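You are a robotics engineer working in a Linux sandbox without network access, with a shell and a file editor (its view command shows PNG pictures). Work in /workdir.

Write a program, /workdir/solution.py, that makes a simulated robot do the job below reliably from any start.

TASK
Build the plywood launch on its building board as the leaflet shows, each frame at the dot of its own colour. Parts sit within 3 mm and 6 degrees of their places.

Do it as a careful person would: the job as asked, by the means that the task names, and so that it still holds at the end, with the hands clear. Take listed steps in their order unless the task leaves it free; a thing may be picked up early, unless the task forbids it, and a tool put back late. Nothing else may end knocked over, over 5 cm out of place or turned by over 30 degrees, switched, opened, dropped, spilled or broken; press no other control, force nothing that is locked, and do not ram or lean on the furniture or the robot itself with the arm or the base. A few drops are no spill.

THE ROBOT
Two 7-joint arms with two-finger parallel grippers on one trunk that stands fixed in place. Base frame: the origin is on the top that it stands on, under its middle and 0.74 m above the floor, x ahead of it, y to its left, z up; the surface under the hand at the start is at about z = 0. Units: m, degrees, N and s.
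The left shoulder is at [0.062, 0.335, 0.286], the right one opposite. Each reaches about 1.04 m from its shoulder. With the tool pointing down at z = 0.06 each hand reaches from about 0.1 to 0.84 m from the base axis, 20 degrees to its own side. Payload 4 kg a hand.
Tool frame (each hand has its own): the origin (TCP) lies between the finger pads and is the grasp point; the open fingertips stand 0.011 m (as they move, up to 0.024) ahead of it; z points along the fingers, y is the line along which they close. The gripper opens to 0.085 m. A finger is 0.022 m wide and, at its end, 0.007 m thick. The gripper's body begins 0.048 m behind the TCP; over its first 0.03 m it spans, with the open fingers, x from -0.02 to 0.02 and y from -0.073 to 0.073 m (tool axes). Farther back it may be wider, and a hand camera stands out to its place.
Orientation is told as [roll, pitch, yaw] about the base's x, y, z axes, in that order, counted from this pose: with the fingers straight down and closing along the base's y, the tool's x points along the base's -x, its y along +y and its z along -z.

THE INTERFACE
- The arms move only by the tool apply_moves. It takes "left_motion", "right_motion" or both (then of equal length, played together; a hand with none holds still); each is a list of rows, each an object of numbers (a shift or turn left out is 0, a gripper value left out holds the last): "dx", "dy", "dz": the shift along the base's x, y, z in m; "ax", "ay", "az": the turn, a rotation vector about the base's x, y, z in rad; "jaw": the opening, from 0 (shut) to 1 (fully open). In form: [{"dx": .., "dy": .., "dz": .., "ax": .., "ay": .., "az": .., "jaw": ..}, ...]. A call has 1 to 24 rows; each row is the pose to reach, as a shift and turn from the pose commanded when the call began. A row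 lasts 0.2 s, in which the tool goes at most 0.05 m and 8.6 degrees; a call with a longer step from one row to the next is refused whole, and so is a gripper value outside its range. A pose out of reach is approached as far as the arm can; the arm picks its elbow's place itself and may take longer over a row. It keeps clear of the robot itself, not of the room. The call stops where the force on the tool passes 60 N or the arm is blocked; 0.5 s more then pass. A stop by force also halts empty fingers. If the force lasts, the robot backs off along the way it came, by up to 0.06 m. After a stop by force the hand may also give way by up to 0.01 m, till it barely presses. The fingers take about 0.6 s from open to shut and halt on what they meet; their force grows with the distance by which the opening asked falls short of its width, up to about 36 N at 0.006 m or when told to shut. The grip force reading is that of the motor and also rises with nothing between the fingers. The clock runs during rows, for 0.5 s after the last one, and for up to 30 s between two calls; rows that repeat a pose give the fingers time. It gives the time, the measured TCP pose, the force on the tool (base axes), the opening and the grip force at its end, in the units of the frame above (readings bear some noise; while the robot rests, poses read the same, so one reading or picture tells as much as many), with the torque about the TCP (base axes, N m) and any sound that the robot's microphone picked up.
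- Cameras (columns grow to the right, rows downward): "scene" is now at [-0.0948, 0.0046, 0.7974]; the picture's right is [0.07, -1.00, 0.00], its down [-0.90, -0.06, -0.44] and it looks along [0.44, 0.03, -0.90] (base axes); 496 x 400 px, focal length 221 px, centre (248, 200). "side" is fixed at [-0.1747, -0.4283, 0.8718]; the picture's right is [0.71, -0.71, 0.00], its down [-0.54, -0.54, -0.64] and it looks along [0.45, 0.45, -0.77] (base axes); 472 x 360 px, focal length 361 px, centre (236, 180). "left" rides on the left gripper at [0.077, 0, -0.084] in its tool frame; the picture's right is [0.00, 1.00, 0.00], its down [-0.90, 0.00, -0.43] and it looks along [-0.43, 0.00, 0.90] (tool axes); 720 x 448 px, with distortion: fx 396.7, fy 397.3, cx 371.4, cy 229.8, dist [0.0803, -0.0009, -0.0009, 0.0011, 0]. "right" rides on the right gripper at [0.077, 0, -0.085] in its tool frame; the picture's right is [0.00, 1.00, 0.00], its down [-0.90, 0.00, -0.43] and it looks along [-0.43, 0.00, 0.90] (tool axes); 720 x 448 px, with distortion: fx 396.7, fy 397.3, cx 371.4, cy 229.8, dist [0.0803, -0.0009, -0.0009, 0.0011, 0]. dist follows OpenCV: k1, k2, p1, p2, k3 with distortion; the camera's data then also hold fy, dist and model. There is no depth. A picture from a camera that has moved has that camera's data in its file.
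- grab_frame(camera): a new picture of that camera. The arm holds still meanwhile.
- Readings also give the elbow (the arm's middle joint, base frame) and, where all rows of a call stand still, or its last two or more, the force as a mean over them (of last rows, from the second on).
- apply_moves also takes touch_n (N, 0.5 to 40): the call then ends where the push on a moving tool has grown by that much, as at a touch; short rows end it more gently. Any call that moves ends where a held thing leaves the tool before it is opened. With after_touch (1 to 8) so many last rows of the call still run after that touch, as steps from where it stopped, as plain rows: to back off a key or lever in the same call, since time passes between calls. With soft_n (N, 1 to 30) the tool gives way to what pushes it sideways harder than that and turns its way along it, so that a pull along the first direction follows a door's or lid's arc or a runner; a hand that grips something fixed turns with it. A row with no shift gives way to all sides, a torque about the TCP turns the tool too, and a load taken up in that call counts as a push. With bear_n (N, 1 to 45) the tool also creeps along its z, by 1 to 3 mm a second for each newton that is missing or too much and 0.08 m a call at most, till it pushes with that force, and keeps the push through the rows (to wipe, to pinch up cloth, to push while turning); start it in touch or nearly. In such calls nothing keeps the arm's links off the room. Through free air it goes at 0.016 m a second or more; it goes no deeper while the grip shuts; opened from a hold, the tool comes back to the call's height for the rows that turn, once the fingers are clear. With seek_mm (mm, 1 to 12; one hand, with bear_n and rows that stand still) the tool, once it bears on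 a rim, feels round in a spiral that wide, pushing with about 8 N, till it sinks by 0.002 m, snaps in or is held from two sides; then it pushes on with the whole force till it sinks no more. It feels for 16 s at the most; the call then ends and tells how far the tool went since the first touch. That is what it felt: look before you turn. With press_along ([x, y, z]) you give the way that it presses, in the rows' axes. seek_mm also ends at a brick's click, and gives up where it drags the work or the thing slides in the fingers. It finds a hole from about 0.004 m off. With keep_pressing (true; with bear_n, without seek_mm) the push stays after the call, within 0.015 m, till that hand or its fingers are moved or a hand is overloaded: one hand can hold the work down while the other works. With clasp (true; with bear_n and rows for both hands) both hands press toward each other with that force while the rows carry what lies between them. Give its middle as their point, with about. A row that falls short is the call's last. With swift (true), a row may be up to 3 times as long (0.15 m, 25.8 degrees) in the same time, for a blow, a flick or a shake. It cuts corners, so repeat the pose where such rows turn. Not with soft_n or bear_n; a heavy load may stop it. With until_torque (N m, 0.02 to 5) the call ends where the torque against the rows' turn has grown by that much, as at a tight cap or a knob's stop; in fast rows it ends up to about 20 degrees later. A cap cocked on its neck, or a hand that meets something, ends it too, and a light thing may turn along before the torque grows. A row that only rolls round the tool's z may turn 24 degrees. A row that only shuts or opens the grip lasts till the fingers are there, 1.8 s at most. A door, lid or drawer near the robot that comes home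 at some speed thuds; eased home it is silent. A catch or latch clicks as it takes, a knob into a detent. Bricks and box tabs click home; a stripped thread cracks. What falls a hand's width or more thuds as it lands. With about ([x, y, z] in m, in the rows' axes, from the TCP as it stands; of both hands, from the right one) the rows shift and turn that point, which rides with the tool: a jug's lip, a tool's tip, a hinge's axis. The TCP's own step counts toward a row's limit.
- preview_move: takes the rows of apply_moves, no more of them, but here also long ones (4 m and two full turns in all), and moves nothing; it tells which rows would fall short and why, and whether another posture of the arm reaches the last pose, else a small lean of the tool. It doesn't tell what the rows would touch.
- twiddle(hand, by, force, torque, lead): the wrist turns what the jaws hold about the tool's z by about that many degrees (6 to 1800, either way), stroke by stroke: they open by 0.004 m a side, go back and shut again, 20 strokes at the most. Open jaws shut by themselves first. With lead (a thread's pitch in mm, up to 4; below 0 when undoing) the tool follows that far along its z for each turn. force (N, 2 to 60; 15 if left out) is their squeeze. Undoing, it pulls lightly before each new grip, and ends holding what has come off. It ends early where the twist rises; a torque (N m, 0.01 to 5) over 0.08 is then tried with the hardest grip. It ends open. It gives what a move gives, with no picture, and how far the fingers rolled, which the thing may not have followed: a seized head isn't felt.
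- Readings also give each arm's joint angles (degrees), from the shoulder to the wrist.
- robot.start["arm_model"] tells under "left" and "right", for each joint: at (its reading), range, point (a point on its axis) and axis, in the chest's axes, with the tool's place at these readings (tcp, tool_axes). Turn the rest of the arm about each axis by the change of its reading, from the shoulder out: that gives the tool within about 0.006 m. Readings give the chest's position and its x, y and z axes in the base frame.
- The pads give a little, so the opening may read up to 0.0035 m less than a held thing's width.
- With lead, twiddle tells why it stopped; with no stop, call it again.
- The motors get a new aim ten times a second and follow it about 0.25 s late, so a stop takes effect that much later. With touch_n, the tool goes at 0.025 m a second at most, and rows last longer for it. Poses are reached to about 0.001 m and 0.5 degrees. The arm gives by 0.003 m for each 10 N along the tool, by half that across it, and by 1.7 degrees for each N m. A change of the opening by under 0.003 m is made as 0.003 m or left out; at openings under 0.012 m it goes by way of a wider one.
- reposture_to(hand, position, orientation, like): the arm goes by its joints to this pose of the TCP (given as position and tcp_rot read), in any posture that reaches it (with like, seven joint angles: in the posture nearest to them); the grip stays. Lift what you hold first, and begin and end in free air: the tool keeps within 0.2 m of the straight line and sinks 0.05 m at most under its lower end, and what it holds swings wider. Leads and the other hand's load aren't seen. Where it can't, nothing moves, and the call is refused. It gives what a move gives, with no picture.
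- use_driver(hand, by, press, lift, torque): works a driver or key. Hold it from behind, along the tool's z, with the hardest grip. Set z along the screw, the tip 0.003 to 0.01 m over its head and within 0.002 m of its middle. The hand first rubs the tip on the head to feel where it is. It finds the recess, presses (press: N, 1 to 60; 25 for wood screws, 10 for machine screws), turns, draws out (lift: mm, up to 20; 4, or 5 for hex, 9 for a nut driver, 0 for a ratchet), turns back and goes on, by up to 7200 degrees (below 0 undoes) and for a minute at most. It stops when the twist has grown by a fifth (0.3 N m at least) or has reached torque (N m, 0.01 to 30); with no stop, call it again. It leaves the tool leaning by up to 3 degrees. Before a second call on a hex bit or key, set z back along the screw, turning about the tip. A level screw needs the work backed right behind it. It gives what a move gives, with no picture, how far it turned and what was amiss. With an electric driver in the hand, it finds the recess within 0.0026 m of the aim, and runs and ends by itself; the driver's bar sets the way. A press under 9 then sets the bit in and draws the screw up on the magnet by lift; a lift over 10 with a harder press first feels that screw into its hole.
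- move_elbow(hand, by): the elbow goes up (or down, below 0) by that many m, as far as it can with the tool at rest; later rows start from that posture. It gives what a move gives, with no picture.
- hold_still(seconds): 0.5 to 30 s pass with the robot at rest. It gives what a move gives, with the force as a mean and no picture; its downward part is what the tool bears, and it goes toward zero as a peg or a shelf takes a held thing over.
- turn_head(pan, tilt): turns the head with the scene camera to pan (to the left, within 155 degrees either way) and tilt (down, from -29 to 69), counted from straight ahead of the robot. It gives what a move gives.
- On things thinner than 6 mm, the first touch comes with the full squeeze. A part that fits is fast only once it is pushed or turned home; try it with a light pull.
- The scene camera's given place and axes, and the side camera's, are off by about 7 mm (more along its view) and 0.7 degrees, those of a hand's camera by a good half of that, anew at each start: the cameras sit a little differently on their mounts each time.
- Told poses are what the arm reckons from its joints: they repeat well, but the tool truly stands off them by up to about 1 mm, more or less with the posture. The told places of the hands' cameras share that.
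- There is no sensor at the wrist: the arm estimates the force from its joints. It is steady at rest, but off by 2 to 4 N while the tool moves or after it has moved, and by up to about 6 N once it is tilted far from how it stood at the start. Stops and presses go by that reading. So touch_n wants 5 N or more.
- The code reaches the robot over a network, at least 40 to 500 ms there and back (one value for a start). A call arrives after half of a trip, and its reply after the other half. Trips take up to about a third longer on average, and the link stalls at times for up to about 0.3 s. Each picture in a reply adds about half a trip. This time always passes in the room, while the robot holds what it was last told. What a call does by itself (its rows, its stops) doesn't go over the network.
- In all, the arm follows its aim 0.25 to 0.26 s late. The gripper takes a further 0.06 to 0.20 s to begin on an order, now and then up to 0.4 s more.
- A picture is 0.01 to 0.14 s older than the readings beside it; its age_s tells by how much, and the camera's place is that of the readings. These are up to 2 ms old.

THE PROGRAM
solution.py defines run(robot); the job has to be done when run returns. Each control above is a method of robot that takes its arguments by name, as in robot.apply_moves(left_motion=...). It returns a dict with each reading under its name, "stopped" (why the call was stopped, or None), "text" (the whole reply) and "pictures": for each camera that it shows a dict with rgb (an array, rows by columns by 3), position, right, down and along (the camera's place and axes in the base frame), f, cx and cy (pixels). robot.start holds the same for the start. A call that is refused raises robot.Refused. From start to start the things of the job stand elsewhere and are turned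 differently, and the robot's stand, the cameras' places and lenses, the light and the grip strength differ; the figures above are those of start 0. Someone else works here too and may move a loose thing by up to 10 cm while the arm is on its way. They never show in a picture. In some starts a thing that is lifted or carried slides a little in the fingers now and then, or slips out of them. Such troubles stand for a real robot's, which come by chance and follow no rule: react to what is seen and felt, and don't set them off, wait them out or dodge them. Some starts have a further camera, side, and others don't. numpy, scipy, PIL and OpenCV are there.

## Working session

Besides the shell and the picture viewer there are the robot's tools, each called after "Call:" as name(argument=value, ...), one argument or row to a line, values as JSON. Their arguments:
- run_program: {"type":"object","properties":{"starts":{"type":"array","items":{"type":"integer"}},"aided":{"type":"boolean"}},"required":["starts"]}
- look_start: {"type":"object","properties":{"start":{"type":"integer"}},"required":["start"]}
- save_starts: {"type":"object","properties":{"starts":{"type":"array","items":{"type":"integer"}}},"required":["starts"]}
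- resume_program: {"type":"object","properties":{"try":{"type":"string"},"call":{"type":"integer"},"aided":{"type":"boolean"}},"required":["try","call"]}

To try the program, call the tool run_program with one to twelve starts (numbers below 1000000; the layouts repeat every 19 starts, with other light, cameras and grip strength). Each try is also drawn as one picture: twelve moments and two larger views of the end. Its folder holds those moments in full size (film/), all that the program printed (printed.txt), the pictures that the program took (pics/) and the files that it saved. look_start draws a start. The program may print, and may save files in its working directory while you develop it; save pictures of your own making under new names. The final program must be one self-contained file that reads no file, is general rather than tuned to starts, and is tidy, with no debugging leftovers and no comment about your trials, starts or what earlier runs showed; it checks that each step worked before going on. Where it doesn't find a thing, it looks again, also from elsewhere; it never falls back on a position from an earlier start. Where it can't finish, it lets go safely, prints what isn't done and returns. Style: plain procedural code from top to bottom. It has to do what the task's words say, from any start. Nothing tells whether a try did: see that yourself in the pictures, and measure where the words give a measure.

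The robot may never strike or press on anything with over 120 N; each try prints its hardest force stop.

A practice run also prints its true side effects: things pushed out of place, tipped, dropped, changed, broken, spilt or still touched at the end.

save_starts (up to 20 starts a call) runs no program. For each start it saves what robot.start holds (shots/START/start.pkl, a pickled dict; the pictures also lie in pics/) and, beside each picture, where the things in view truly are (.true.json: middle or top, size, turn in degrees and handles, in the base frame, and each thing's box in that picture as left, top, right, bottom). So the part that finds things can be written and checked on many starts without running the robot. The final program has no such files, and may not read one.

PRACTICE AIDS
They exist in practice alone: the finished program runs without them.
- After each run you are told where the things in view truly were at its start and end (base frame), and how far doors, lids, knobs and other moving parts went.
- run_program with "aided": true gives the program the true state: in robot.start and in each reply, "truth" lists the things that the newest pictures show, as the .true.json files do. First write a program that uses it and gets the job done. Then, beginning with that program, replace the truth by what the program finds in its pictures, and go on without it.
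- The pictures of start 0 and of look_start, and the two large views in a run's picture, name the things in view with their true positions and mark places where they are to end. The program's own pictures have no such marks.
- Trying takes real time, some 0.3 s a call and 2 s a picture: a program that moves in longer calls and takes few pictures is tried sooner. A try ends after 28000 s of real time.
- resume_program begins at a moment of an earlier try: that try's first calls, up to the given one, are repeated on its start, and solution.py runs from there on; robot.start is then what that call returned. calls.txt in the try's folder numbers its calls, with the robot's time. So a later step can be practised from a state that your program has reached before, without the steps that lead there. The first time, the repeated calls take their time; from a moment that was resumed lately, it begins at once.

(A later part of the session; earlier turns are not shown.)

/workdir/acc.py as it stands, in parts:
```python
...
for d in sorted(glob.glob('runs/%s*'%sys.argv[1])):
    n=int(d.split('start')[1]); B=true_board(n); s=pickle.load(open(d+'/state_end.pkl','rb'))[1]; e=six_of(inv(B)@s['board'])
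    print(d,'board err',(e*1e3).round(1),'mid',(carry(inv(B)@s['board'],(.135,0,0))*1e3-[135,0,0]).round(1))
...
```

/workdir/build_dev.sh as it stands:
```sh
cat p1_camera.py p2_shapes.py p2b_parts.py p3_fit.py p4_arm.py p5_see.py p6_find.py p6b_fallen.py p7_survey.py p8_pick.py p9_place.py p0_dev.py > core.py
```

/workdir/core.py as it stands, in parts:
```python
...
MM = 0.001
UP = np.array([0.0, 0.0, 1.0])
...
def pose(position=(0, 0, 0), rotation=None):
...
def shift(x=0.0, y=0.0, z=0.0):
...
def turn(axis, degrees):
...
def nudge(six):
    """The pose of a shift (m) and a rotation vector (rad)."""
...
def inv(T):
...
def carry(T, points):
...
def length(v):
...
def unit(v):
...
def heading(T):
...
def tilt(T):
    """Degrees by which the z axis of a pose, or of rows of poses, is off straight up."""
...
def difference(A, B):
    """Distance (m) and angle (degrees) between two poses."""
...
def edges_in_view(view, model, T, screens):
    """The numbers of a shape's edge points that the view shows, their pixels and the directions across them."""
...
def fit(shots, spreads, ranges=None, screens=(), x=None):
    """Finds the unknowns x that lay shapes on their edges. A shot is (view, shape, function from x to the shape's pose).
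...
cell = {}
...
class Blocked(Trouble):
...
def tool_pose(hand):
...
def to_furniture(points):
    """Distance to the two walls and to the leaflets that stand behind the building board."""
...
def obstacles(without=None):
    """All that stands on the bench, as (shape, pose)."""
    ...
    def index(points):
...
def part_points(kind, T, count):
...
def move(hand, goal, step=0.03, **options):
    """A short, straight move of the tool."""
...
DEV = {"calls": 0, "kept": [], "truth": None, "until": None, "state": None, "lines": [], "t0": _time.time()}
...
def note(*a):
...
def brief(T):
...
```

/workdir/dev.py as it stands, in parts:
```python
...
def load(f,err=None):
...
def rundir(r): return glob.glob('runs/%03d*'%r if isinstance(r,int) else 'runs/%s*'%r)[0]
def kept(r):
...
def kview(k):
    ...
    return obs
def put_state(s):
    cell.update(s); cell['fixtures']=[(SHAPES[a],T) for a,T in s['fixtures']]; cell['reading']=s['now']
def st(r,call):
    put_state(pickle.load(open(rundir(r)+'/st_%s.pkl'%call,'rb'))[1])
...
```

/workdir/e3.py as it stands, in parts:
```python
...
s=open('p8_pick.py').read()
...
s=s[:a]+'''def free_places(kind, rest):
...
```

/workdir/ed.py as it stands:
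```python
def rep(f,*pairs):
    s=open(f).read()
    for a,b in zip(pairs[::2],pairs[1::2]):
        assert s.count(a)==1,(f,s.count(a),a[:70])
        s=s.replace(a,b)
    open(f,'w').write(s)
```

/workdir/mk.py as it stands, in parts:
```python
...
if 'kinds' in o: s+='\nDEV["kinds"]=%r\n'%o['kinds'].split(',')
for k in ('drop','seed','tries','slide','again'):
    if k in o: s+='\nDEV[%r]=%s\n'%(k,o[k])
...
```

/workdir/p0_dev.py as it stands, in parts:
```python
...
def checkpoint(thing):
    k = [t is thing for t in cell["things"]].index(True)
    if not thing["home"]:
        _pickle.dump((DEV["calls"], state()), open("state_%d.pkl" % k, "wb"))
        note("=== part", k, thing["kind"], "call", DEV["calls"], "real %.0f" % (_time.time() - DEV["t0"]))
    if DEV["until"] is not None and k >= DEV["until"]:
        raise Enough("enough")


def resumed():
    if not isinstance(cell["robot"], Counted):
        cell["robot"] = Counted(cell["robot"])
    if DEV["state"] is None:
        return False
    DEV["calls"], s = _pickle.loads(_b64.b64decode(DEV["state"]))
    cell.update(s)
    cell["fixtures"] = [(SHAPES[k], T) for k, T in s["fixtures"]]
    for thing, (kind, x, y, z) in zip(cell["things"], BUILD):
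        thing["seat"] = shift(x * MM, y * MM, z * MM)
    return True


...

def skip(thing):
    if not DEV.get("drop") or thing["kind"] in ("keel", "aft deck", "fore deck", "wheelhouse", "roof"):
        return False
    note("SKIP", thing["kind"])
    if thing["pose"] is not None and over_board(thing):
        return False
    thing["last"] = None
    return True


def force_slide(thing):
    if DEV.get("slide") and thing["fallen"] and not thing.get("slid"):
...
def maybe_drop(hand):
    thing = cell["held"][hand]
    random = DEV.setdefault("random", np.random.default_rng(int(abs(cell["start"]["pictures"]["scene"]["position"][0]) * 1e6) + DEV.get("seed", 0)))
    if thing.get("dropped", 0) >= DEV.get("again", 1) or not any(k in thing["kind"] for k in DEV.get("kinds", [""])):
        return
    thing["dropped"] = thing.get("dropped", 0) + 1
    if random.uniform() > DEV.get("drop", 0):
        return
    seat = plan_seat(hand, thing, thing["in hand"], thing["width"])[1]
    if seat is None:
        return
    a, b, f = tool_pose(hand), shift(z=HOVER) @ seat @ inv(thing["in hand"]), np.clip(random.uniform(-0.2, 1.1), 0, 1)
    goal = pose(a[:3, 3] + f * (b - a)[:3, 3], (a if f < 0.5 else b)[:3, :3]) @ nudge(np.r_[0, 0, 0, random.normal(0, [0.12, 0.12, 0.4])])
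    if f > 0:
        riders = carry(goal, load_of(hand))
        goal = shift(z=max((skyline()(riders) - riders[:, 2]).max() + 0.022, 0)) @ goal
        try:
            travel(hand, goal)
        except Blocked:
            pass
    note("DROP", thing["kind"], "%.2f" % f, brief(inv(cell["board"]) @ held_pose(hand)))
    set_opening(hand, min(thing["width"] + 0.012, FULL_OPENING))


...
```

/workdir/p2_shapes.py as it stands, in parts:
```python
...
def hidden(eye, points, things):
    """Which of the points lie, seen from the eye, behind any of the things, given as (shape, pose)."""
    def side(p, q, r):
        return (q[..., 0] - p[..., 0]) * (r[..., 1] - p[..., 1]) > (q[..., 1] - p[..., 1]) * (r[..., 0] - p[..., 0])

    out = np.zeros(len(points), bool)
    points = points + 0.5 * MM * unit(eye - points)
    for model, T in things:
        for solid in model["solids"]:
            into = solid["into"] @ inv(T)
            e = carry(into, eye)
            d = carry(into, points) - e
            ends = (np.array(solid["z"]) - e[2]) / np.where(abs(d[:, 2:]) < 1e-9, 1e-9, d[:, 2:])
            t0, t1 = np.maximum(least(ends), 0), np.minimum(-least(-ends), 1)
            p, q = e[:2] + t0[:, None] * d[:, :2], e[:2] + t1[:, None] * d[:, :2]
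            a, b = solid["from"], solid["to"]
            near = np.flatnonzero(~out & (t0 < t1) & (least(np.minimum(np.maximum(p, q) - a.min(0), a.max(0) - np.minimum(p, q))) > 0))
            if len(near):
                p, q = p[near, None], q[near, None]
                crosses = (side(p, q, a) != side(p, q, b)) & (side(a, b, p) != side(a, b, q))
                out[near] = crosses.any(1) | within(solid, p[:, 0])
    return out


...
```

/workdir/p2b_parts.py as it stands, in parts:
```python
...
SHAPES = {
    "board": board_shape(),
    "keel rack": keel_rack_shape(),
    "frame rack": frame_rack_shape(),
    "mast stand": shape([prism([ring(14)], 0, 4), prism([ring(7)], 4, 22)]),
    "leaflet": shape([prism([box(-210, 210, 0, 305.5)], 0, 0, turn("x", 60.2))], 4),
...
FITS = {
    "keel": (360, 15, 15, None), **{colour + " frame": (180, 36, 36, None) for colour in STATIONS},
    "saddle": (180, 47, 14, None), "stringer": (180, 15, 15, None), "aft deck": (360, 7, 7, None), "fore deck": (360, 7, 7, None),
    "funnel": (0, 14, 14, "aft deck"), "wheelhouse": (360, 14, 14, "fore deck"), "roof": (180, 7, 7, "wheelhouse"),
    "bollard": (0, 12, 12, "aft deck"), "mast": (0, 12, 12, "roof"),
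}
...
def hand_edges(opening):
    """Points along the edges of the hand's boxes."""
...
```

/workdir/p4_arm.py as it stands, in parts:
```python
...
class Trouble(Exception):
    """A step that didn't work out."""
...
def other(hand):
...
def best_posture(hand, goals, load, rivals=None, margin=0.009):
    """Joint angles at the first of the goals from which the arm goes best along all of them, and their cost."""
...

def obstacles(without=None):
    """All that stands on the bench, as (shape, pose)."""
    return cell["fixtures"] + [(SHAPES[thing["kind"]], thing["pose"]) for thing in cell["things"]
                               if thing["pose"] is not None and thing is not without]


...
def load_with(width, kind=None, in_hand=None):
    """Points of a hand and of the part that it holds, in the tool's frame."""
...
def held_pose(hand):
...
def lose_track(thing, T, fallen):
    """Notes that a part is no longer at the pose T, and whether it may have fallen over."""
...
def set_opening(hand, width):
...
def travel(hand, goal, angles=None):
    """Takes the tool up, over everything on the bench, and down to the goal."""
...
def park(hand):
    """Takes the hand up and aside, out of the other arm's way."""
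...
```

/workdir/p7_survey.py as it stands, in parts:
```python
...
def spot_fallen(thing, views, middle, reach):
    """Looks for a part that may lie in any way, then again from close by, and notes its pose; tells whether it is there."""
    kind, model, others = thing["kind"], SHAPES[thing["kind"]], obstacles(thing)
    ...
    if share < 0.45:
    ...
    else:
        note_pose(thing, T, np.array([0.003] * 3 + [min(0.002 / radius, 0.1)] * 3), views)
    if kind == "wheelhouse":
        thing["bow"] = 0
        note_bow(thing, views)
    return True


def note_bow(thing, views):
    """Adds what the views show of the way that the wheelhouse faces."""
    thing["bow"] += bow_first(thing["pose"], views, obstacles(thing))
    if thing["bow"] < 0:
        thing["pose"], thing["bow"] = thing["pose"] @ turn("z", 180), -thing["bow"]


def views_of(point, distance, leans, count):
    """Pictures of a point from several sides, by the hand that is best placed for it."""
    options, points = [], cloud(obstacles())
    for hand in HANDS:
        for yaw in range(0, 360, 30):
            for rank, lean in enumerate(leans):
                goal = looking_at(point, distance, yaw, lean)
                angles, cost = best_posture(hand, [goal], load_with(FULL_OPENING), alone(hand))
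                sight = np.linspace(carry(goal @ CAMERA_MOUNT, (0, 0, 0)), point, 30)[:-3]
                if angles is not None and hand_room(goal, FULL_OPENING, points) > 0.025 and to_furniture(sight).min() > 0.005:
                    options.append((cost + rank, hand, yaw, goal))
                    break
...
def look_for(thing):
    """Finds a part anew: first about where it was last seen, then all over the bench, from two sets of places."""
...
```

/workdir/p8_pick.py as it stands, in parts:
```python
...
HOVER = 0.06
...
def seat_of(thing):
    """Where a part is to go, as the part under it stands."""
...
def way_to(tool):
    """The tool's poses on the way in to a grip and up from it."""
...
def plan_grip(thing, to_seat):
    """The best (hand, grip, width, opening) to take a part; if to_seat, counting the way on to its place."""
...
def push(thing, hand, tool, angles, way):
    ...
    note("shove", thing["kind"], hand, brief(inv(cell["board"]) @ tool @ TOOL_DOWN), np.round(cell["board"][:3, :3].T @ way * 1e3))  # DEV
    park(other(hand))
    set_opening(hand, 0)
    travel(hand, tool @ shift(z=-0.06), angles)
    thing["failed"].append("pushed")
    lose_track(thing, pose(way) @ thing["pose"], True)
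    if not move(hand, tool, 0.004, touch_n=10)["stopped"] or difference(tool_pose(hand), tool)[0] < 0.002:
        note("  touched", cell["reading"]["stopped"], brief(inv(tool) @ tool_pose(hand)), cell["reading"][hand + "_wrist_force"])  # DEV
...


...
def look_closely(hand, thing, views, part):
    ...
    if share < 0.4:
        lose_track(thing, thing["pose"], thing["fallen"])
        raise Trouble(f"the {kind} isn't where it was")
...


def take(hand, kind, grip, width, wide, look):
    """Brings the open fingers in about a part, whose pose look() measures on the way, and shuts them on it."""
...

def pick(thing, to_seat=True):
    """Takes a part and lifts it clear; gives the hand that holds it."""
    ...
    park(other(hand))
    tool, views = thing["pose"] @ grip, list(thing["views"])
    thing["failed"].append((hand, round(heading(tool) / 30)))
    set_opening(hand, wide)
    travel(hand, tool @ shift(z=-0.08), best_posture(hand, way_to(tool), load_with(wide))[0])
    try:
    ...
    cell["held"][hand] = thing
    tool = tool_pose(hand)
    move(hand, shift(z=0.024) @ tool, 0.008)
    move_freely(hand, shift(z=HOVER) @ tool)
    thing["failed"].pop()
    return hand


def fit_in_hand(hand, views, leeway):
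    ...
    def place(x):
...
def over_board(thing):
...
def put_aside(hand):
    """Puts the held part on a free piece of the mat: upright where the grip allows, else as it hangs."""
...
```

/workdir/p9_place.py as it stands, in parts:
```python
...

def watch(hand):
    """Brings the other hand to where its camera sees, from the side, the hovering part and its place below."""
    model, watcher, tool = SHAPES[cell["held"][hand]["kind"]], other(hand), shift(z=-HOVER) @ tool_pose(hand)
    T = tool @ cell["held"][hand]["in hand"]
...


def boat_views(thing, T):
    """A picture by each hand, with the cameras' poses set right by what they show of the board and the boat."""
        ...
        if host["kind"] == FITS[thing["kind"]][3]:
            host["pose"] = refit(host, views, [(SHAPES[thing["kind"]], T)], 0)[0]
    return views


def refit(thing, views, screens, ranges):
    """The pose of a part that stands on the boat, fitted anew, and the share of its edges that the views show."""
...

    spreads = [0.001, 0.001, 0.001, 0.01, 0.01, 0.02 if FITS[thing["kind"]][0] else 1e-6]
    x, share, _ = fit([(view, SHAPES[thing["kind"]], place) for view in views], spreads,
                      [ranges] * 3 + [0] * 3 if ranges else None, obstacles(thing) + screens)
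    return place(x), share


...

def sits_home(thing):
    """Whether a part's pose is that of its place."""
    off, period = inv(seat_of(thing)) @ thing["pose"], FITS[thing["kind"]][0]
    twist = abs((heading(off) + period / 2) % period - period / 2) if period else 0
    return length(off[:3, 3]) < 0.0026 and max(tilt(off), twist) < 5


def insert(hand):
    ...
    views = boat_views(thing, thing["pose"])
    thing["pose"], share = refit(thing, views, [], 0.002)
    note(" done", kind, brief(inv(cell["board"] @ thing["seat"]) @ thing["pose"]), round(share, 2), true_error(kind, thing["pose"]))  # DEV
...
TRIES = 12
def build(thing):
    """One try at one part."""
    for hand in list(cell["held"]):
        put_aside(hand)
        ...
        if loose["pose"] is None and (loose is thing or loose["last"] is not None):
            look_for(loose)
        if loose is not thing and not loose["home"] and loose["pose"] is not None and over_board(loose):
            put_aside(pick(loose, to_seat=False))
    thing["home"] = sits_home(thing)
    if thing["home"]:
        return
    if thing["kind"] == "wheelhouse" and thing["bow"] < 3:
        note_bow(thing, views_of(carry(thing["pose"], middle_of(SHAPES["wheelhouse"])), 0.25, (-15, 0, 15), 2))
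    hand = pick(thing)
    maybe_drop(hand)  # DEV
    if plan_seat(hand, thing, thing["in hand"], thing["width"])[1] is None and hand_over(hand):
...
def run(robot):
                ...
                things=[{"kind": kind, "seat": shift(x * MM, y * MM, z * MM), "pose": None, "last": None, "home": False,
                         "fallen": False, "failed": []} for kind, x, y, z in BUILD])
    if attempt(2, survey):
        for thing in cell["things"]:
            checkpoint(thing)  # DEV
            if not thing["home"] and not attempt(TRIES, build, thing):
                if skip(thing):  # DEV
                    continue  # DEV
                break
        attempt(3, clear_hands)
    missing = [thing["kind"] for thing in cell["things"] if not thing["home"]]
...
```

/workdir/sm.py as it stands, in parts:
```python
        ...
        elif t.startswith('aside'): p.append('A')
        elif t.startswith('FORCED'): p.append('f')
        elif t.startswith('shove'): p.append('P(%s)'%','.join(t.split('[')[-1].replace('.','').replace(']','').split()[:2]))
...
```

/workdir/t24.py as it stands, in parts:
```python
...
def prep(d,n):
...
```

```bash
cd /workdir; cat > /tmp/e.py <<'EOF'
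from ed import rep
rep('p2_shapes.py','''seen from the eye, behind any''','''seen from the eye (or each from its own), behind any''',
'''(np.array(solid["z"]) - e[2])''','''(np.array(solid["z"]) - e[..., 2:])''',
'''e[:2] + t0[:, None] * d[:, :2], e[:2] + t1[:, None] * d[:, :2]''','''e[..., :2] + t0[:, None] * d[:, :2], e[..., :2] + t1[:, None] * d[:, :2]''')
rep('p8_pick.py','''def pick(thing, to_seat=True):''','''def way_out(thing, tool):
    """The shift after which a part that is held so can go straight up without taking along what lies over it."""
    others = [(model, T) for model, T in obstacles() if length(carry(T, model["skin"]) - tool[:3, 3]).min() < 0.3]
    points = np.r_[part_points(thing["kind"], tool @ thing["in hand"], 400), carry(tool, hand_edges(round(thing["width"], 4))[::2])]
    points = points + np.random.default_rng(0).uniform((-1.5, -1.5, 1.5), (1.5, 1.5, 2), points.shape) * MM

    def caught(way):
        legs = [hidden(points + way, points, others), hidden(points + way + 0.15 * UP, points + way, others), to_furniture(points + way) < 0]
        return np.sum(legs) + 5 * way.any() + 100 * length(way)

    ways = [far * unit(carry(turn("z", yaw), (1, 0, rise))) for far in (0.006, 0.012, 0.024, 0.04) for rise in (0.15, 1) for yaw in range(0, 360, 30)]
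    DEV["caught"] = caught  # DEV
    return min([np.zeros(3)] + ways * int(caught(np.zeros(3)) > 5), key=caught)


def pick(thing, to_seat=True):''','''    tool = tool_pose(hand)
    move(hand, shift(z=0.024) @ tool, 0.008)
''','''    tool = tool_pose(hand)
    if thing["fallen"]:
        tool = pose(way_out(thing, tool)) @ tool
        note("way out", brief(inv(tool_pose(hand)) @ tool))  # DEV
        move(hand, tool, 0.004)
    move(hand, shift(z=0.024) @ tool, 0.008)
''')
EOF
PYTHONPATH=. python3 /tmp/e.py; sh build_dev.sh; cat > t25.py <<'EOF'
from t24 import *
core.note=lambda *a:0
I=[e for e in index() if e['stage']=='closer' and e['share']>.6]
for e in I[int(sys.argv[1])::2]:
    thing,views=prep(e['dir'][5:],e['n']); c=plan_grip(thing,False)
    if not c: continue
    hand,grip,width,wide=c; tool=thing['pose']@grip; T=thing['pose']; thing.update({'pose':None,'in hand':inv(grip),'width':width}); t=time.time()
    w=way_out(thing,tool); f=DEV['caught']
    if f(np.zeros(3))>3: print(e['dir'][-2:],e['n'],thing['kind'],brief(inv(cell['board'])@T),np.round(cell['board'][:3,:3].T@w*1e3),round(f(np.zeros(3))),round(f(w)),'%.0fs'%(time.time()-t),flush=True)
EOF
export OMP_NUM_THREADS=1; (timeout 550 python3 t25.py 0 > /tmp/a0 2>&1 &  timeout 550 python3 t25.py 1 > /tmp/a1 2>&1; wait); cat /tmp/a0 /tmp/a1
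```

```text
57 2 keel [109.8 228.6 11.9 | 81.7 4.9 21.4] [-8. -0.  8.] 18 15 2s
60 2 keel [141.7 101.7 5.3 | -47.9 -0.1 -17.3] [4. 0. 4.] 12 12 2s
63 12 yellow frame [-87.9 117.4 18.2 | 113.0 77.1 -164.9] [0. 8. 8.] 69 45 2s
76 2 keel [136.9 204.1 4.0 | 0.0 -0.0 -0.3] [0. 0. 0.] 8 8 2s
76 6 red frame [-199.3 -4.8 4.7 | 0.1 -8.2 180.0] [0. 8. 8.] 15 13 2s
76 18 purple frame [28.6 -12.6 14.0 | -113.3 -90.0 -149.4] [-5. -3.  1.] 23 7 2s
76 46 funnel [64.1 -0.0 92.5 | 0.2 -0.2 90.0] [0. 0. 0.] 38 38 2s
78 4 red frame [-93.6 210.3 13.6 | 56.2 -25.5 21.2] [-0. 17. 17.] 33 23 2s
78 20 green frame [-80.5 -89.2 2.0 | 52.8 -89.9 98.2] [0. 0. 0.] 4 4 0s
78 24 blue frame [160.9 -0.1 43.3 | 18.1 9.2 -177.8] [0. 0. 0.] 10 10 3s
79 4 red frame [-149.7 83.0 49.3 | -174.9 -50.2 1.1] [  0. -17.  17.] 94 51 3s
79 12 orange frame [-150.3 54.4 35.1 | -179.8 61.8 -170.3] [-0.  8.  8.] 47 44 2s
79 16 yellow frame [-185.3 -49.5 5.7 | -132.7 -87.5 -85.2] [ 5. -3.  1.] 12 9 2s
79 20 blue frame [74.5 97.3 14.1 | -142.8 89.9 140.8] [-0. 17. 17.] 23 9 2s
81 34 aft deck [92.2 1.7 83.9 | 176.6 -6.1 26.6] [ -0. -28.  28.] 85 55 2s
82 2 keel [133.9 65.1 2.6 | -83.6 0.1 -0.1] [-0.  6.  1.] 78 31 2s
82 14 keel [133.8 69.1 3.5 | -84.5 0.0 1.5] [0. 0. 0.] 8 8 2s
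57 4 keel [112.2 227.6 12.1 | 83.8 4.9 19.7] [0. 0. 0.] 12 12 1s
63 10 yellow frame [-89.1 117.7 19.1 | 118.0 76.7 -159.9] [ 0. 17. 17.] 54 35 2s
63 14 yellow frame [-103.3 95.9 16.5 | 3.8 -89.9 -116.4] [-2.  4.  4.] 20 15 2s
76 4 red frame [-198.5 -5.8 4.0 | -0.0 0.0 179.3] [0. 0. 0.] 6 6 2s
76 16 blue frame [-14.1 198.9 55.4 | -179.8 28.2 -178.1] [  6. -10.   2.] 54 30 2s
76 24 saddle [22.9 32.5 34.0 | 180.0 0.0 172.2] [3. 5. 1.] 37 13 2s
78 22 blue frame [160.3 -0.2 43.5 | -20.3 -11.7 2.2] [0. 0. 0.] 10 10 3s
79 2 keel [139.5 41.4 14.0 | 90.0 -0.0 38.5] [ 0. -6.  1.] 16 14 2s
79 18 green frame [81.0 -16.2 41.0 | -74.9 -28.3 -171.5] [0. 0. 0.] 5 5 0s
79 22 blue frame [74.7 100.5 6.5 | 12.3 -78.7 90.6] [ 6. 10.  2.] 31 6 2s
79 41 saddle [-60.1 -90.2 2.4 | -0.2 8.1 146.2] [-8. -0.  8.] 24 18 1s
81 38 aft deck [107.6 -28.3 81.3 | -171.2 -2.2 16.5] [0. 0. 0.] 7 7 2s
81 46 funnel [-13.6 -25.7 53.7 | 180.0 0.0 144.1] [-21. -12.   4.] 239 8 2s
81 103 mast [88.8 137.1 13.9 | 103.0 -42.5 -10.2] [0. 6. 1.] 48 27 2s
82 12 keel [135.7 69.1 3.5 | -84.4 -0.1 1.4] [0. 0. 0.] 4 4 0s
```

```bash
cd /workdir; cat > /tmp/e.py <<'EOF'
from ed import rep
rep('p8_pick.py','''    points = points + np.random.default_rng(0).uniform((-1.5, -1.5, 1.5), (1.5, 1.5, 2), points.shape) * MM
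''','''    points = points + np.random.default_rng(0).uniform(-1.5, 1.5, points.shape) * MM
    points = points[~hidden(points + MM * UP, points, others)]
''')
EOF
PYTHONPATH=. python3 /tmp/e.py; sh build_dev.sh; export OMP_NUM_THREADS=1; (timeout 550 python3 t25.py 0 > /tmp/a0 2>&1 &  timeout 550 python3 t25.py 1 > /tmp/a1 2>&1; wait); cat /tmp/a0 /tmp/a1
```

```text
63 4 keel [139.4 69.2 13.2 | 75.5 4.2 15.2] [0. 4. 4.] 6 6 2s
76 2 keel [136.9 204.1 4.0 | 0.0 -0.0 -0.3] [-4.  0.  4.] 12 10 2s
76 6 red frame [-199.3 -4.8 4.7 | 0.1 -8.2 180.0] [0. 4. 4.] 7 7 2s
76 18 purple frame [28.6 -12.6 14.0 | -113.3 -90.0 -149.4] [-7. -4.  8.] 45 17 2s
76 46 funnel [64.1 -0.0 92.5 | 0.2 -0.2 90.0] [0. 0. 0.] 7 7 3s
78 16 yellow frame [-150.4 85.2 6.0 | -85.7 -89.9 163.2] [-0.  4.  4.] 63 30 2s
79 4 red frame [-149.7 83.0 49.3 | -174.9 -50.2 1.1] [  0. -17.  17.] 16 9 3s
79 12 orange frame [-150.3 54.4 35.1 | -179.8 61.8 -170.3] [-0.  4.  4.] 30 21 2s
79 16 yellow frame [-185.3 -49.5 5.7 | -132.7 -87.5 -85.2] [0. 0. 0.] 5 5 0s
79 20 blue frame [74.5 97.3 14.1 | -142.8 89.9 140.8] [-0. 17. 17.] 48 22 2s
81 2 keel [133.0 12.3 22.0 | -84.3 3.9 5.9] [0. 0. 0.] 4 4 0s
81 18 purple frame [230.3 19.6 14.2 | 166.4 -89.8 35.9] [-0.  4.  4.] 44 18 3s
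81 22 saddle [-180.4 82.4 15.8 | 90.0 -0.0 74.7] [-0.  4.  4.] 20 11 2s
81 34 aft deck [92.2 1.7 83.9 | 176.6 -6.1 26.6] [0. 0. 0.] 4 4 0s
82 2 keel [133.9 65.1 2.6 | -83.6 0.1 -0.1] [0. 0. 0.] 5 5 0s
63 6 orange frame [51.8 40.3 24.3 | -53.6 55.6 -90.1] [0. 0. 0.] 4 4 0s
76 4 red frame [-198.5 -5.8 4.0 | -0.0 0.0 179.3] [0. 0. 0.] 7 7 2s
76 8 orange frame [31.9 33.3 24.0 | 51.7 -50.9 90.1] [0. 0. 0.] 5 5 0s
76 12 yellow frame [57.0 41.9 31.5 | 51.3 4.5 -172.9] [ 2. -4.  4.] 7 6 2s
76 16 blue frame [-14.1 198.9 55.4 | -179.8 28.2 -178.1] [5. 3. 1.] 16 12 2s
76 24 saddle [22.9 32.5 34.0 | 180.0 0.0 172.2] [4. 2. 4.] 33 9 2s
78 2 keel [145.6 66.9 12.6 | -100.7 -0.3 -1.8] [-4. -0.  4.] 7 7 2s
78 10 orange frame [165.7 140.1 6.0 | 60.3 89.9 178.9] [-0.  4.  4.] 42 21 3s
78 14 yellow frame [-136.0 93.3 6.0 | -76.4 -89.9 151.6] [ 0. -4.  4.] 58 22 2s
78 18 yellow frame [-145.7 96.6 6.0 | -46.6 -89.9 123.1] [-2. -4.  4.] 60 22 2s
78 26 purple frame [10.7 -10.5 28.3 | -82.2 -9.0 -138.1] [-4.  2.  4.] 10 8 2s
78 54 bollard [7.8 -25.5 83.8 | -81.2 57.5 115.3] [-0.  4.  4.] 22 16 2s
79 2 keel [139.5 41.4 14.0 | 90.0 -0.0 38.5] [ 0. -4.  4.] 30 13 3s
79 14 orange frame [108.5 62.8 14.0 | -40.3 89.9 140.6] [-4.  2.  4.] 27 12 3s
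79 18 green frame [81.0 -16.2 41.0 | -74.9 -28.3 -171.5] [-0.  4.  4.] 8 7 2s
79 22 blue frame [74.7 100.5 6.5 | 12.3 -78.7 90.6] [4. 7. 8.] 38 9 3s
81 12 yellow frame [-78.3 113.0 6.7 | -160.3 -86.4 -2.4] [0. 0. 0.] 7 7 3s
81 16 blue frame [-181.3 64.4 31.7 | 77.7 -0.0 5.1] [-0.  4.  4.] 10 9 2s
81 20 purple frame [229.9 19.9 14.2 | 166.4 -89.8 35.5] [-0.  4.  4.] 44 18 3s
81 46 funnel [-13.6 -25.7 53.7 | 180.0 0.0 144.1] [-21. -12.   4.] 235 7 2s
81 103 mast [88.8 137.1 13.9 | 103.0 -42.5 -10.2] [0. 6. 1.] 7 6 2s
82 8 keel [137.6 69.5 3.0 | -83.9 0.0 0.5] [-4. -0.  4.] 6 6 1s
```

```bash
cd /workdir; cat > /tmp/e.py <<'EOF'
from ed import rep
rep('p8_pick.py','''hidden(points + MM * UP, points, others)]''','''hidden(points, points, others)]''')
EOF
PYTHONPATH=. python3 /tmp/e.py; sh build_dev.sh; export OMP_NUM_THREADS=1; (timeout 550 python3 t25.py 0 > /tmp/a0 2>&1 &  timeout 550 python3 t25.py 1 > /tmp/a1 2>&1; wait); cat /tmp/a0 /tmp/a1
```

```text
63 12 yellow frame [-87.9 117.4 18.2 | 113.0 77.1 -164.9] [0. 0. 0.] 4 4 0s
76 18 purple frame [28.6 -12.6 14.0 | -113.3 -90.0 -149.4] [-6.  0.  1.] 16 6 1s
79 4 red frame [-149.7 83.0 49.3 | -174.9 -50.2 1.1] [  0. -12.   2.] 14 9 3s
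79 12 orange frame [-150.3 54.4 35.1 | -179.8 61.8 -170.3] [0. 0. 0.] 14 14 3s
79 20 blue frame [74.5 97.3 14.1 | -142.8 89.9 140.8] [-0. 17. 17.] 16 11 2s
82 2 keel [133.9 65.1 2.6 | -83.6 0.1 -0.1] [0. 0. 0.] 4 4 0s
63 10 yellow frame [-89.1 117.7 19.1 | 118.0 76.7 -159.9] [0. 0. 0.] 5 5 0s
76 16 blue frame [-14.1 198.9 55.4 | -179.8 28.2 -178.1] [5. 3. 1.] 19 13 2s
76 24 saddle [22.9 32.5 34.0 | 180.0 0.0 172.2] [3. 5. 1.] 17 6 1s
79 22 blue frame [74.7 100.5 6.5 | 12.3 -78.7 90.6] [ 6. 10.  2.] 31 6 2s
81 46 funnel [-13.6 -25.7 53.7 | 180.0 0.0 144.1] [-21. -12.   4.] 235 7 3s
81 103 mast [88.8 137.1 13.9 | 103.0 -42.5 -10.2] [0. 6. 1.] 10 8 2s
```

```bash
cd /workdir; cat > t26.py <<'EOF'
"""twist of seated frames from kept boat views"""
from dev import *
import sys
for r in sys.argv[1:]:
    K=kept(r); s=pickle.load(open(rundir(r)+'/state_end.pkl','rb'))[1]; put_state(s); groups={}
    for k in K:
        if k['name'] in('held aft deck','held fore deck','done stringer','done aft deck'): groups.setdefault((k['call'],k['name']),[]).append(k)
    print(r); last=None
    for (call,name),kk in groups.items():
        if name==last or len(kk[0]['things'])<8: continue
        last=name; views=[kview(k) for k in kk[:2]]; th=[(SHAPES[a],T) for a,T in kk[0]['things']]; out=[]
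        for (a,T),me in zip(kk[0]['things'],th):
            if a.endswith('frame'):
                sc=[t for t in th if t is not me]
                x,share,count=fit([(V,SHAPES[a],lambda x:T@nudge(x)) for V in views],[.001,.001,.001,.01,.02,.1],[0,0,0,0,0,.16],sc)
                out.append('%5.1f(%.2f,%3d)'%((heading(inv(cell['board'])@T@nudge(x))+90)%180-90,share,count))
        print('%5d %-15s'%(call,name),' '.join(out))
EOF
OMP_NUM_THREADS=1 python3 t26.py 021_start76 021_start78 021_start79 021_start81 019_start57 019_start60 019_start63 018_start58
```

```text
021_start76
 1011 done stringer     5.4(0.81,314)  -1.5(0.83,580)   0.6(0.80,702)   0.1(0.77,588)   0.0(0.86,450)  -1.0(0.82,315)
 1318 held aft deck     3.6(0.74,233)  -1.5(0.83,214)   0.3(0.78,223)   0.1(0.77,349)   0.1(0.83,265)  -1.0(0.78,253)
 1334 done aft deck     2.3(0.74,134)  -1.1(0.36, 74)   1.4(0.70,168)   0.1(0.77,409)   0.2(0.83,265)  -1.0(0.79,253)
 1439 held fore deck    4.8(0.77,121)  -0.3(0.80, 82)   1.3(0.74,121)  -0.3(0.79,223)   0.8(0.76,164)  -0.3(0.61,247)
021_start78
 1268 done stringer    -0.1(0.77,302)  -0.4(0.80,566)  -0.1(0.83,575)  -0.0(0.73,600)  -0.0(0.79,439)   0.1(0.80,308)
 1440 held aft deck     0.0(0.60,195)   0.2(0.69,151)   0.1(0.70,220)  -0.7(0.73,218)   0.2(0.79,261)   0.1(0.80,264)
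 1461 done aft deck     0.0(0.65,146)  -0.7(0.80, 74)  -0.3(0.57,159)  -0.6(0.73,474)   0.0(0.80,487)   0.1(0.79,264)
 1554 held fore deck   -0.2(0.67,136)  -1.0(0.64, 87)   0.3(0.78,122)  -0.8(0.66,230)   0.6(0.77,215)   0.8(0.57,234)
021_start79
 2398 held aft deck    -0.5(0.73,253)   0.1(0.88,161)   0.2(0.77,246)  -2.0(0.74,246)   6.0(0.55,348)
 2414 done aft deck    -0.2(0.81,160)   0.1(0.89, 56)   0.1(0.72,162)  -1.7(0.73,571)   6.1(0.54,610)
 2470 held fore deck   -0.3(0.70,139)  -0.3(0.65, 82)   0.5(0.90,121)  -0.9(0.61,226)   6.7(0.38,229)
021_start81
 1238 done stringer     0.1(0.83,453)  -0.1(0.81,469)   0.1(0.87,663)   0.0(0.83,478)  -0.4(0.89,297)  -0.1(0.81,247)
 1452 held aft deck    -0.3(0.70,246)   3.7(0.64,214)  -0.9(0.77,197)   0.1(0.82,559)  -0.0(0.87,285)  -0.1(0.77,253)
 1467 done aft deck    -0.3(0.73,157)   6.4(0.78, 72)  -0.9(0.72,167)   0.0(0.83,645)   0.0(0.82,289)  -0.1(0.79,253)
 1526 held fore deck    0.3(0.77,141)   6.7(0.81, 84)  -0.8(0.89,140)  -0.2(0.77,206)   0.0(0.83,192)  -0.0(0.70,253)
019_start57
019_start60
019_start63
018_start58
```

```bash
cd /workdir; sed -n 20,34p runs/021_start82/notes.txt | cut -c1-200; sed -n 20,42p runs/021_start79/notes.txt | cut -c1-200
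```

```text
  26   82 === part 0 keel call 26 real 102
  26   82 grip stringer left cost 0.9 [-4.1 0.0 33.0 | 0.0 -15.0 0.0] w 4.0 20.0
  29  119 close stringer 0.99 [-1.2 0.0 3.2 | -0.0 0.6 0.1] true-est [-0.9 1.3 -10.4 | 0.0]
  31  122 close stringer 0.98 [-1.4 -0.0 -0.7 | 0.0 -0.5 -0.0] true-est [-2.0 2.3 -9.8 | 0.1]
  35  128 down None [0.9 0.3 0.6 | -0.0 0.0 0.1] [1.9, 0.0, -2.1]
  36  130 shut 0.0039 36.3 [1.7, -0.2, -1.9]
  38  133 aside stringer [-330.0 -60.0 0.0 | 0.0 0.0 -90.0]
  44  148 set down stopped in row 14  [-0.8 -0.0 -2.1 | 0.1 0.2 -0.3] [2.6, 0.6, -1.1]
  46  152 grip keel left cost 0.6 [-13.0 0.0 46.0 | 0.0 0.0 180.0] w 4.0 20.0
  50  160 close keel 0.88 [-0.4 -0.1 0.2 | 0.0 0.1 -0.1] true-est [0.3 -0.7 0.4 | -0.0]
  52  162 close keel 0.91 [0.3 -0.2 0.2 | -0.0 -0.0 -0.0] true-est [0.4 -0.4 0.3 | -0.0]
  54  167 down None [-0.0 -0.2 0.2 | -0.2 0.0 0.2] [1.6, 1.1, -0.5]
  55  168 shut 0.0039 35.8 [1.4, 1.0, -0.5]
  60  176 DROP keel 0.65 [142.2 74.8 80.3 | 8.9 -3.5 -12.5]
  61  177 LOST None 0.016 [311.1 79.9 125.1 | -171.6 -3.7 -102.5]
  25   73 === part 0 keel call 25 real 102
  25   73 grip stringer right cost 1.0 [0.0 0.0 31.0 | 0.0 0.0 180.0] w 4.0 20.0
  28  110 close stringer 0.98 [-3.4 -0.3 -2.1 | -0.0 0.1 -0.0] true-est [2.5 2.2 2.6 | 0.3]
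  30  112 close stringer 0.98 [-0.0 0.1 1.0 | -0.0 0.0 -0.0] true-est [2.5 2.1 1.6 | 0.3]
  34  118 down None [-0.7 0.4 -0.1 | 0.1 0.1 0.1] [-1.6, -0.2, 0.5]
  35  119 shut 0.0039 32.0 [-1.1, -0.8, 0.9]
  37  122 aside stringer [30.0 -120.0 -0.0 | 0.0 0.0 0.0]
  42  138 set down stopped in row 18  [-0.4 0.1 1.8 | -0.1 0.3 -0.2] [-1.1, -0.1, 1.9]
  44  142 grip stringer right cost 1.0 [0.0 0.0 31.0 | 0.0 0.0 180.0] w 4.0 20.0
  48  152 close stringer 0.96 [-1.0 -0.3 -0.0 | 0.0 -0.2 0.1] true-est [1.1 0.1 0.6 | 0.2]
  50  154 close stringer 0.96 [-0.0 -0.0 0.4 | 0.0 -0.6 -0.0] true-est [1.1 0.1 0.2 | 0.3]
  54  159 down None [-0.3 0.5 -0.2 | 0.1 -0.3 0.1] [-0.4, 0.3, -0.5]
  55  161 shut 0.0039 32.1 [-0.3, 0.4, -0.4]
  57  163 aside stringer [60.0 -90.0 -0.0 | 0.0 0.0 180.0]
  62  174 set down stopped in row 14  [0.2 0.8 -0.2 | 0.4 0.2 0.3] [-0.7, 0.2, 1.2]
  64  178 grip keel right cost 0.5 [-13.0 0.0 46.0 | 0.0 0.0 0.0] w 4.0 20.0
  68  184 close keel 0.89 [0.6 -0.0 0.1 | 0.0 0.0 -0.1] true-est [0.1 0.2 0.2 | 0.1]
  70  186 close keel 0.91 [-0.4 0.3 -0.0 | 0.0 0.0 0.0] true-est [-0.1 -0.2 0.2 | 0.1]
  72  191 down None [0.1 0.1 -0.0 | 0.1 -0.1 0.1] [-0.5, 0.5, 0.8]
  73  192 shut 0.0039 31.3 [-0.6, -0.1, 0.5]
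  77  198 DROP keel 0.84 [143.8 46.8 108.3 | 5.1 -13.5 28.2]
  78  200 LOST None 0.016 [322.2 -70.0 149.2 | 175.0 13.5 118.1]
  79  201 then None 0.016
```

```bash
cd /workdir; cat > /tmp/e.py <<'EOF'
from ed import rep
rep('p7_survey.py','''    if kind == "wheelhouse":
        thing["bow"] = 0
        note_bow(thing, views)
    return True


def note_bow''','''    if kind == "wheelhouse":
        thing["bow"] = 0
        note_bow(thing, views)
    if thing is next_part():
        check_neighbours(thing, views)
    return True


def check_neighbours(thing, views):
    """Loses track of the parts that the views of a fallen one no longer show where they were."""
    for near in [near for near in reversed(cell["things"]) if near is not thing and near["pose"] is not None]:
        model, T = SHAPES[near["kind"]], near["pose"]
        whole, seen = [sum(len(edges_in_view(view, model, T, screens)[0]) for view in views) for screens in ([], obstacles(near))]
        if seen > max(150, 0.55 * whole):
            share = fit([(view, model, lambda x: T @ nudge(x)) for view in views], [0.0015] * 3 + [0.01, 0.01, 0.03],
                        [0.002, 0.002, 0, 0, 0, 0], obstacles(near))[1]
            if share < (0.25 if near["home"] else 0.45):
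                note("NEIGHBOUR", near["kind"], near["home"], round(share, 2))  # DEV
                lose_track(near, T, True)
                if near is next_part():
                    return


def note_bow''')
rep('p4_arm.py','''def obstacles(without=None):''','''def next_part():
    return next((thing for thing in cell["things"] if not thing["home"]), None)


def obstacles(without=None):''')
rep('p8_pick.py','''lose_track(thing, thing["pose"], thing["fallen"])''','''lose_track(thing, thing["pose"], thing["fallen"] or thing["tries"] > 2)''',
'''def way_out(thing, tool):''','''def hover_at(hand, tool, wide):
    """Brings the opened hand to before a grip."""
    park(other(hand))
    set_opening(hand, wide)
    travel(hand, tool @ shift(z=-0.08), best_posture(hand, way_to(tool), load_with(wide))[0])


def way_out(thing, tool):''',
'''    park(other(hand))
    tool, views = thing["pose"] @ grip, list(thing["views"])
    thing["failed"].append((hand, round(heading(tool) / 30)))
    set_opening(hand, wide)
    travel(hand, tool @ shift(z=-0.08), best_posture(hand, way_to(tool), load_with(wide))[0])
''','''    tool, views = thing["pose"] @ grip, list(thing["views"])
    thing["failed"].append((hand, round(heading(tool) / 30)))
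    hover_at(hand, tool, wide)
''')
rep('p9_place.py','''            host["pose"] = refit(host, views, [(SHAPES[thing["kind"]], T)], 0)[0]''','''            host["pose"] = refit(host, views, [(SHAPES[thing["kind"]], T)], np.zeros(6))[0]''',
'''    spreads = [0.001, 0.001, 0.001, 0.01, 0.01, 0.02 if FITS[thing["kind"]][0] else 1e-6]
    x, share, _ = fit([(view, SHAPES[thing["kind"]], place) for view in views], spreads,
                      [ranges] * 3 + [0] * 3 if ranges else None, obstacles(thing) + screens)
''','''    spreads = [0.001, 0.001, 0.001, 0.01, 0.01, max(0.02, ranges[5]) if FITS[thing["kind"]][0] else 1e-6]
    x, share, _ = fit([(view, SHAPES[thing["kind"]], place) for view in views], spreads, ranges if any(ranges) else None, obstacles(thing) + screens)
''',
'''def sits_home(thing):
    """Whether a part's pose is that of its place."""
    off, period = inv(seat_of(thing)) @ thing["pose"], FITS[thing["kind"]][0]
    twist = abs((heading(off) + period / 2) % period - period / 2) if period else 0
    return length(off[:3, 3]) < 0.0026 and max(tilt(off), twist) < 5
''','''def twist(thing):
    """Degrees by which a part is turned from its place."""
    period = FITS[thing["kind"]][0]
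    return (heading(inv(seat_of(thing)) @ thing["pose"]) + period / 2) % period - period / 2 if period else 0


def sits_home(thing):
    """Whether a part's pose is that of its place. A frame may be more askew, as it is set square before its deck goes on."""
    off = inv(seat_of(thing)) @ thing["pose"]
    return length(off[:3, 3]) < 0.0026 and tilt(off) < 5 and abs(twist(thing)) < (12 if thing["kind"].endswith("frame") else 5)


def frames_under(thing):
    """The frames that a part, if it is a deck, is to cover."""
    return [frame for frame in cell["things"] if thing["kind"].endswith("deck") and frame["kind"].endswith("frame")
            and frame["home"] and difference(frame["seat"], thing["seat"])[0] < 0.1]


def askew(frame):
    return abs(twist(frame)) > 3 and frame["failed"].count("askew") < 2


def check_frames(hand):
    """Measures how the frames stand that the held part is to cover; it is Trouble if one is askew."""
    thing = cell["held"][hand]
    views = boat_views(thing, held_pose(hand)) if frames_under(thing) else []
    for frame in frames_under(thing):
        T, share = refit(frame, views, [(SHAPES[thing["kind"]], held_pose(hand))], [0, 0, 0, 0, 0, 0.16])
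        if share > 0.35:
            frame["pose"] = T
        note("  twist", frame["kind"], round(twist(frame), 1), round(share, 2))  # DEV
    if any(askew(frame) for frame in frames_under(thing)):
        raise Trouble(f"a frame under the {thing['kind']} stands askew")


def set_square(frame):
    """Turns a frame square in its slot, by pinching it."""
    frame["pose"] = frame["pose"] @ turn("z", -twist(frame))
    frame["failed"].append("askew")
    choice = plan_grip(frame, True)
    if choice:
        hand, grip, width, wide = choice
        hover_at(hand, frame["pose"] @ grip, wide)
        try:
            take(hand, frame["kind"], grip, width, wide, lambda part: frame["pose"])
        finally:
            set_opening(hand, wide)
            move(hand, shift(z=HOVER) @ tool_pose(hand), 0.008)
''',
'''    watch(hand)
    for attempt in range(4):''','''    watch(hand)
    check_frames(hand)
    for _ in range(4):''',
'''refit(thing, views, [], 0.002)''','''refit(thing, views, [], [0.002] * 3 + [0] * 3)''',
'''    """One try at one part."""
''','''    """One try at the next part."""
    thing["tries"] += 1
''',
'''            look_for(loose)
        if loose is not thing and not loose["home"] and loose["pose"] is not None and over_board(loose):
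            put_aside(pick(loose, to_seat=False))
    thing["home"] = sits_home(thing)
    if thing["home"]:
        return
''','''            look_for(loose)
            loose["home"] = sits_home(loose)
    if thing is not next_part():
        return
    for loose in cell["things"]:
        if loose is not thing and not loose["home"] and loose["pose"] is not None and over_board(loose):
            put_aside(pick(loose, to_seat=False))
    for frame in filter(askew, frames_under(thing)):
        set_square(frame)
''',
'''"fallen": False, "failed": []}''','''"fallen": False, "tries": 0, "failed": []}''',
'''        for thing in cell["things"]:
            checkpoint(thing)  # DEV
            if not thing["home"] and not attempt(TRIES, build, thing):
                if skip(thing):  # DEV
                    continue  # DEV
                break
''','''        while next_part() and next_part()["tries"] < TRIES:
            checkpoint(next_part())  # DEV
            attempt(1, build, next_part())
            skip(next_part())  # DEV
''')
rep('p0_dev.py','''    if not thing["home"]:
        _pickle''','''    if not thing["tries"]:
        _pickle''','''def skip(thing):
    if not DEV.get("drop") or thing["kind"] in ("keel", "aft deck", "fore deck", "wheelhouse", "roof"):
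        return False
    note("SKIP", thing["kind"])
    if thing["pose"] is not None and over_board(thing):
        return False
    thing["last"] = None
    return True
''','''def skip(thing):
    if not thing or thing["tries"] < TRIES or not DEV.get("drop") or thing["kind"] in ("keel", "aft deck", "fore deck", "wheelhouse", "roof"):
        return
    note("SKIP", thing["kind"])
    if thing["pose"] is None or not over_board(thing):
        thing.update(last=None, skipped=True)


def next_part():
    return next((thing for thing in cell["things"] if not thing["home"] and not thing.get("skipped")), None)
''')
rep('dev.py','''def put_state(s):
    cell.update(s);''','''def put_state(s):
    for t in s['things']: t.setdefault('tries',1)
    cell.update(s);''')
rep('sm.py','''        elif t.startswith('FORCED')''','''        elif t.startswith('NEIGHBOUR'): p.append('N(%s)'%t[10:])
        elif t.startswith('twist') and abs(float(t.split()[3]))>2.5: p.append('tw(%s %s)'%(t.split()[1],t.split()[3]))
        elif t.startswith('way out') and '[0.0 0.0 0.0' not in t.replace('-0.0','0.0'): p.append('W')
        elif t.startswith('FORCED')''')
EOF
PYTHONPATH=. python3 /tmp/e.py; sh build_dev.sh; python3 -c "import core"; grep -n "difference(frame" p9_place.py; python3 - <<'EOF'
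import numpy as np
for d,x in (('aft',54.5),('fore',209.5)): print(d,[round(np.hypot(s-x,62),1) for s in (0,50,100,150,200,247)])
EOF
```

```text
92:            and frame["home"] and difference(frame["seat"], thing["seat"])[0] < 0.1]
aft [np.float64(82.5), np.float64(62.2), np.float64(76.9), np.float64(113.9), np.float64(158.2), np.float64(202.2)]
fore [np.float64(218.5), np.float64(171.1), np.float64(125.8), np.float64(85.9), np.float64(62.7), np.float64(72.5)]
```

```bash
cd /workdir; cat > /tmp/e.py <<'EOF'
from ed import rep
rep('p0_dev.py','''    if DEV["until"] is not None and k >= DEV["until"]:''','''    if thing["kind"] == "aft deck" and not thing["tries"] and dice().uniform() < DEV.get("twist", 0):
        attempt(1, twist_frame, cell["things"][dice().integers(1, 7)])
    if DEV["until"] is not None and k >= DEV["until"]:''','''def resumed():''','''def dice():
    return DEV.setdefault("random", np.random.default_rng(int(abs(cell["start"]["pictures"]["scene"]["position"][0]) * 1e6) + DEV.get("seed", 0)))


def twist_frame(frame):
    T = frame["pose"]
    note("FORCED twist", frame["kind"])
    hand, grip, width, wide = plan_grip(frame, True)
    hover_at(hand, T @ grip, wide)
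    take(hand, frame["kind"], grip, width, wide, lambda part: T)
    move(hand, T @ turn("z", dice().choice([-7, 7])) @ grip)
    set_opening(hand, wide)
    move(hand, shift(z=HOVER) @ tool_pose(hand), 0.008)


def resumed():''','''    random = DEV.setdefault("random", np.random.default_rng(int(abs(cell["start"]["pictures"]["scene"]["position"][0]) * 1e6) + DEV.get("seed", 0)))
    if thing''','''    random = dice()
    if thing''')
rep('mk.py',"'again')","'again','twist')")
EOF
PYTHONPATH=. python3 /tmp/e.py; python3 mk.py drop=0.5 tries=8 twist=0.5; cat kin4.py | head -30
```

```text
"""kin4.py seed [idx...]: dry runs on rest poses"""
from kin3 import *
import warnings; warnings.simplefilter('ignore')
L=pickle.load(open('cache/rest_%s.pkl'%sys.argv[1],'rb'))
for i in [int(a) for a in sys.argv[2:]] or range(len(L)):
    n,k,T,moved=L[i]; thing,_=stage(n,k,T,moved); t0=time.time(); LOG.clear(); out=[]; kind=thing['kind']
    DEV['rest']=rest
    for a in range(8):
        try:
            if not thing['home']: build(thing)
        except Trouble as e:
            out.append(str(e))
            if 'no hand' in str(e) or time.time()-t0>200: break
    steps=[(l.split('[')[0].replace(kind,'').strip()+' w'+l.split(' w ')[1][:4] if l.startswith('grip') else l.split('[')[0].strip()) for l in LOG if l.startswith(('grip','meet','aside','shove'))]
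    open('/tmp/kin4_%s_%d.txt'%(sys.argv[1],i),'w').write('\n'.join(LOG+out))
    print('OK ' if thing['home'] else 'BAD',sys.argv[1],i,n,kind,np.round(T[2,:3],1),np.round(carry(inv(cell['board'])@T,middle_of(SHAPES[kind]))*1e3),'cpu %.0f'%(time.time()-t0),steps,[o for o in out if 'another grip' not in o and 'pushed along' not in o],flush=True)
```

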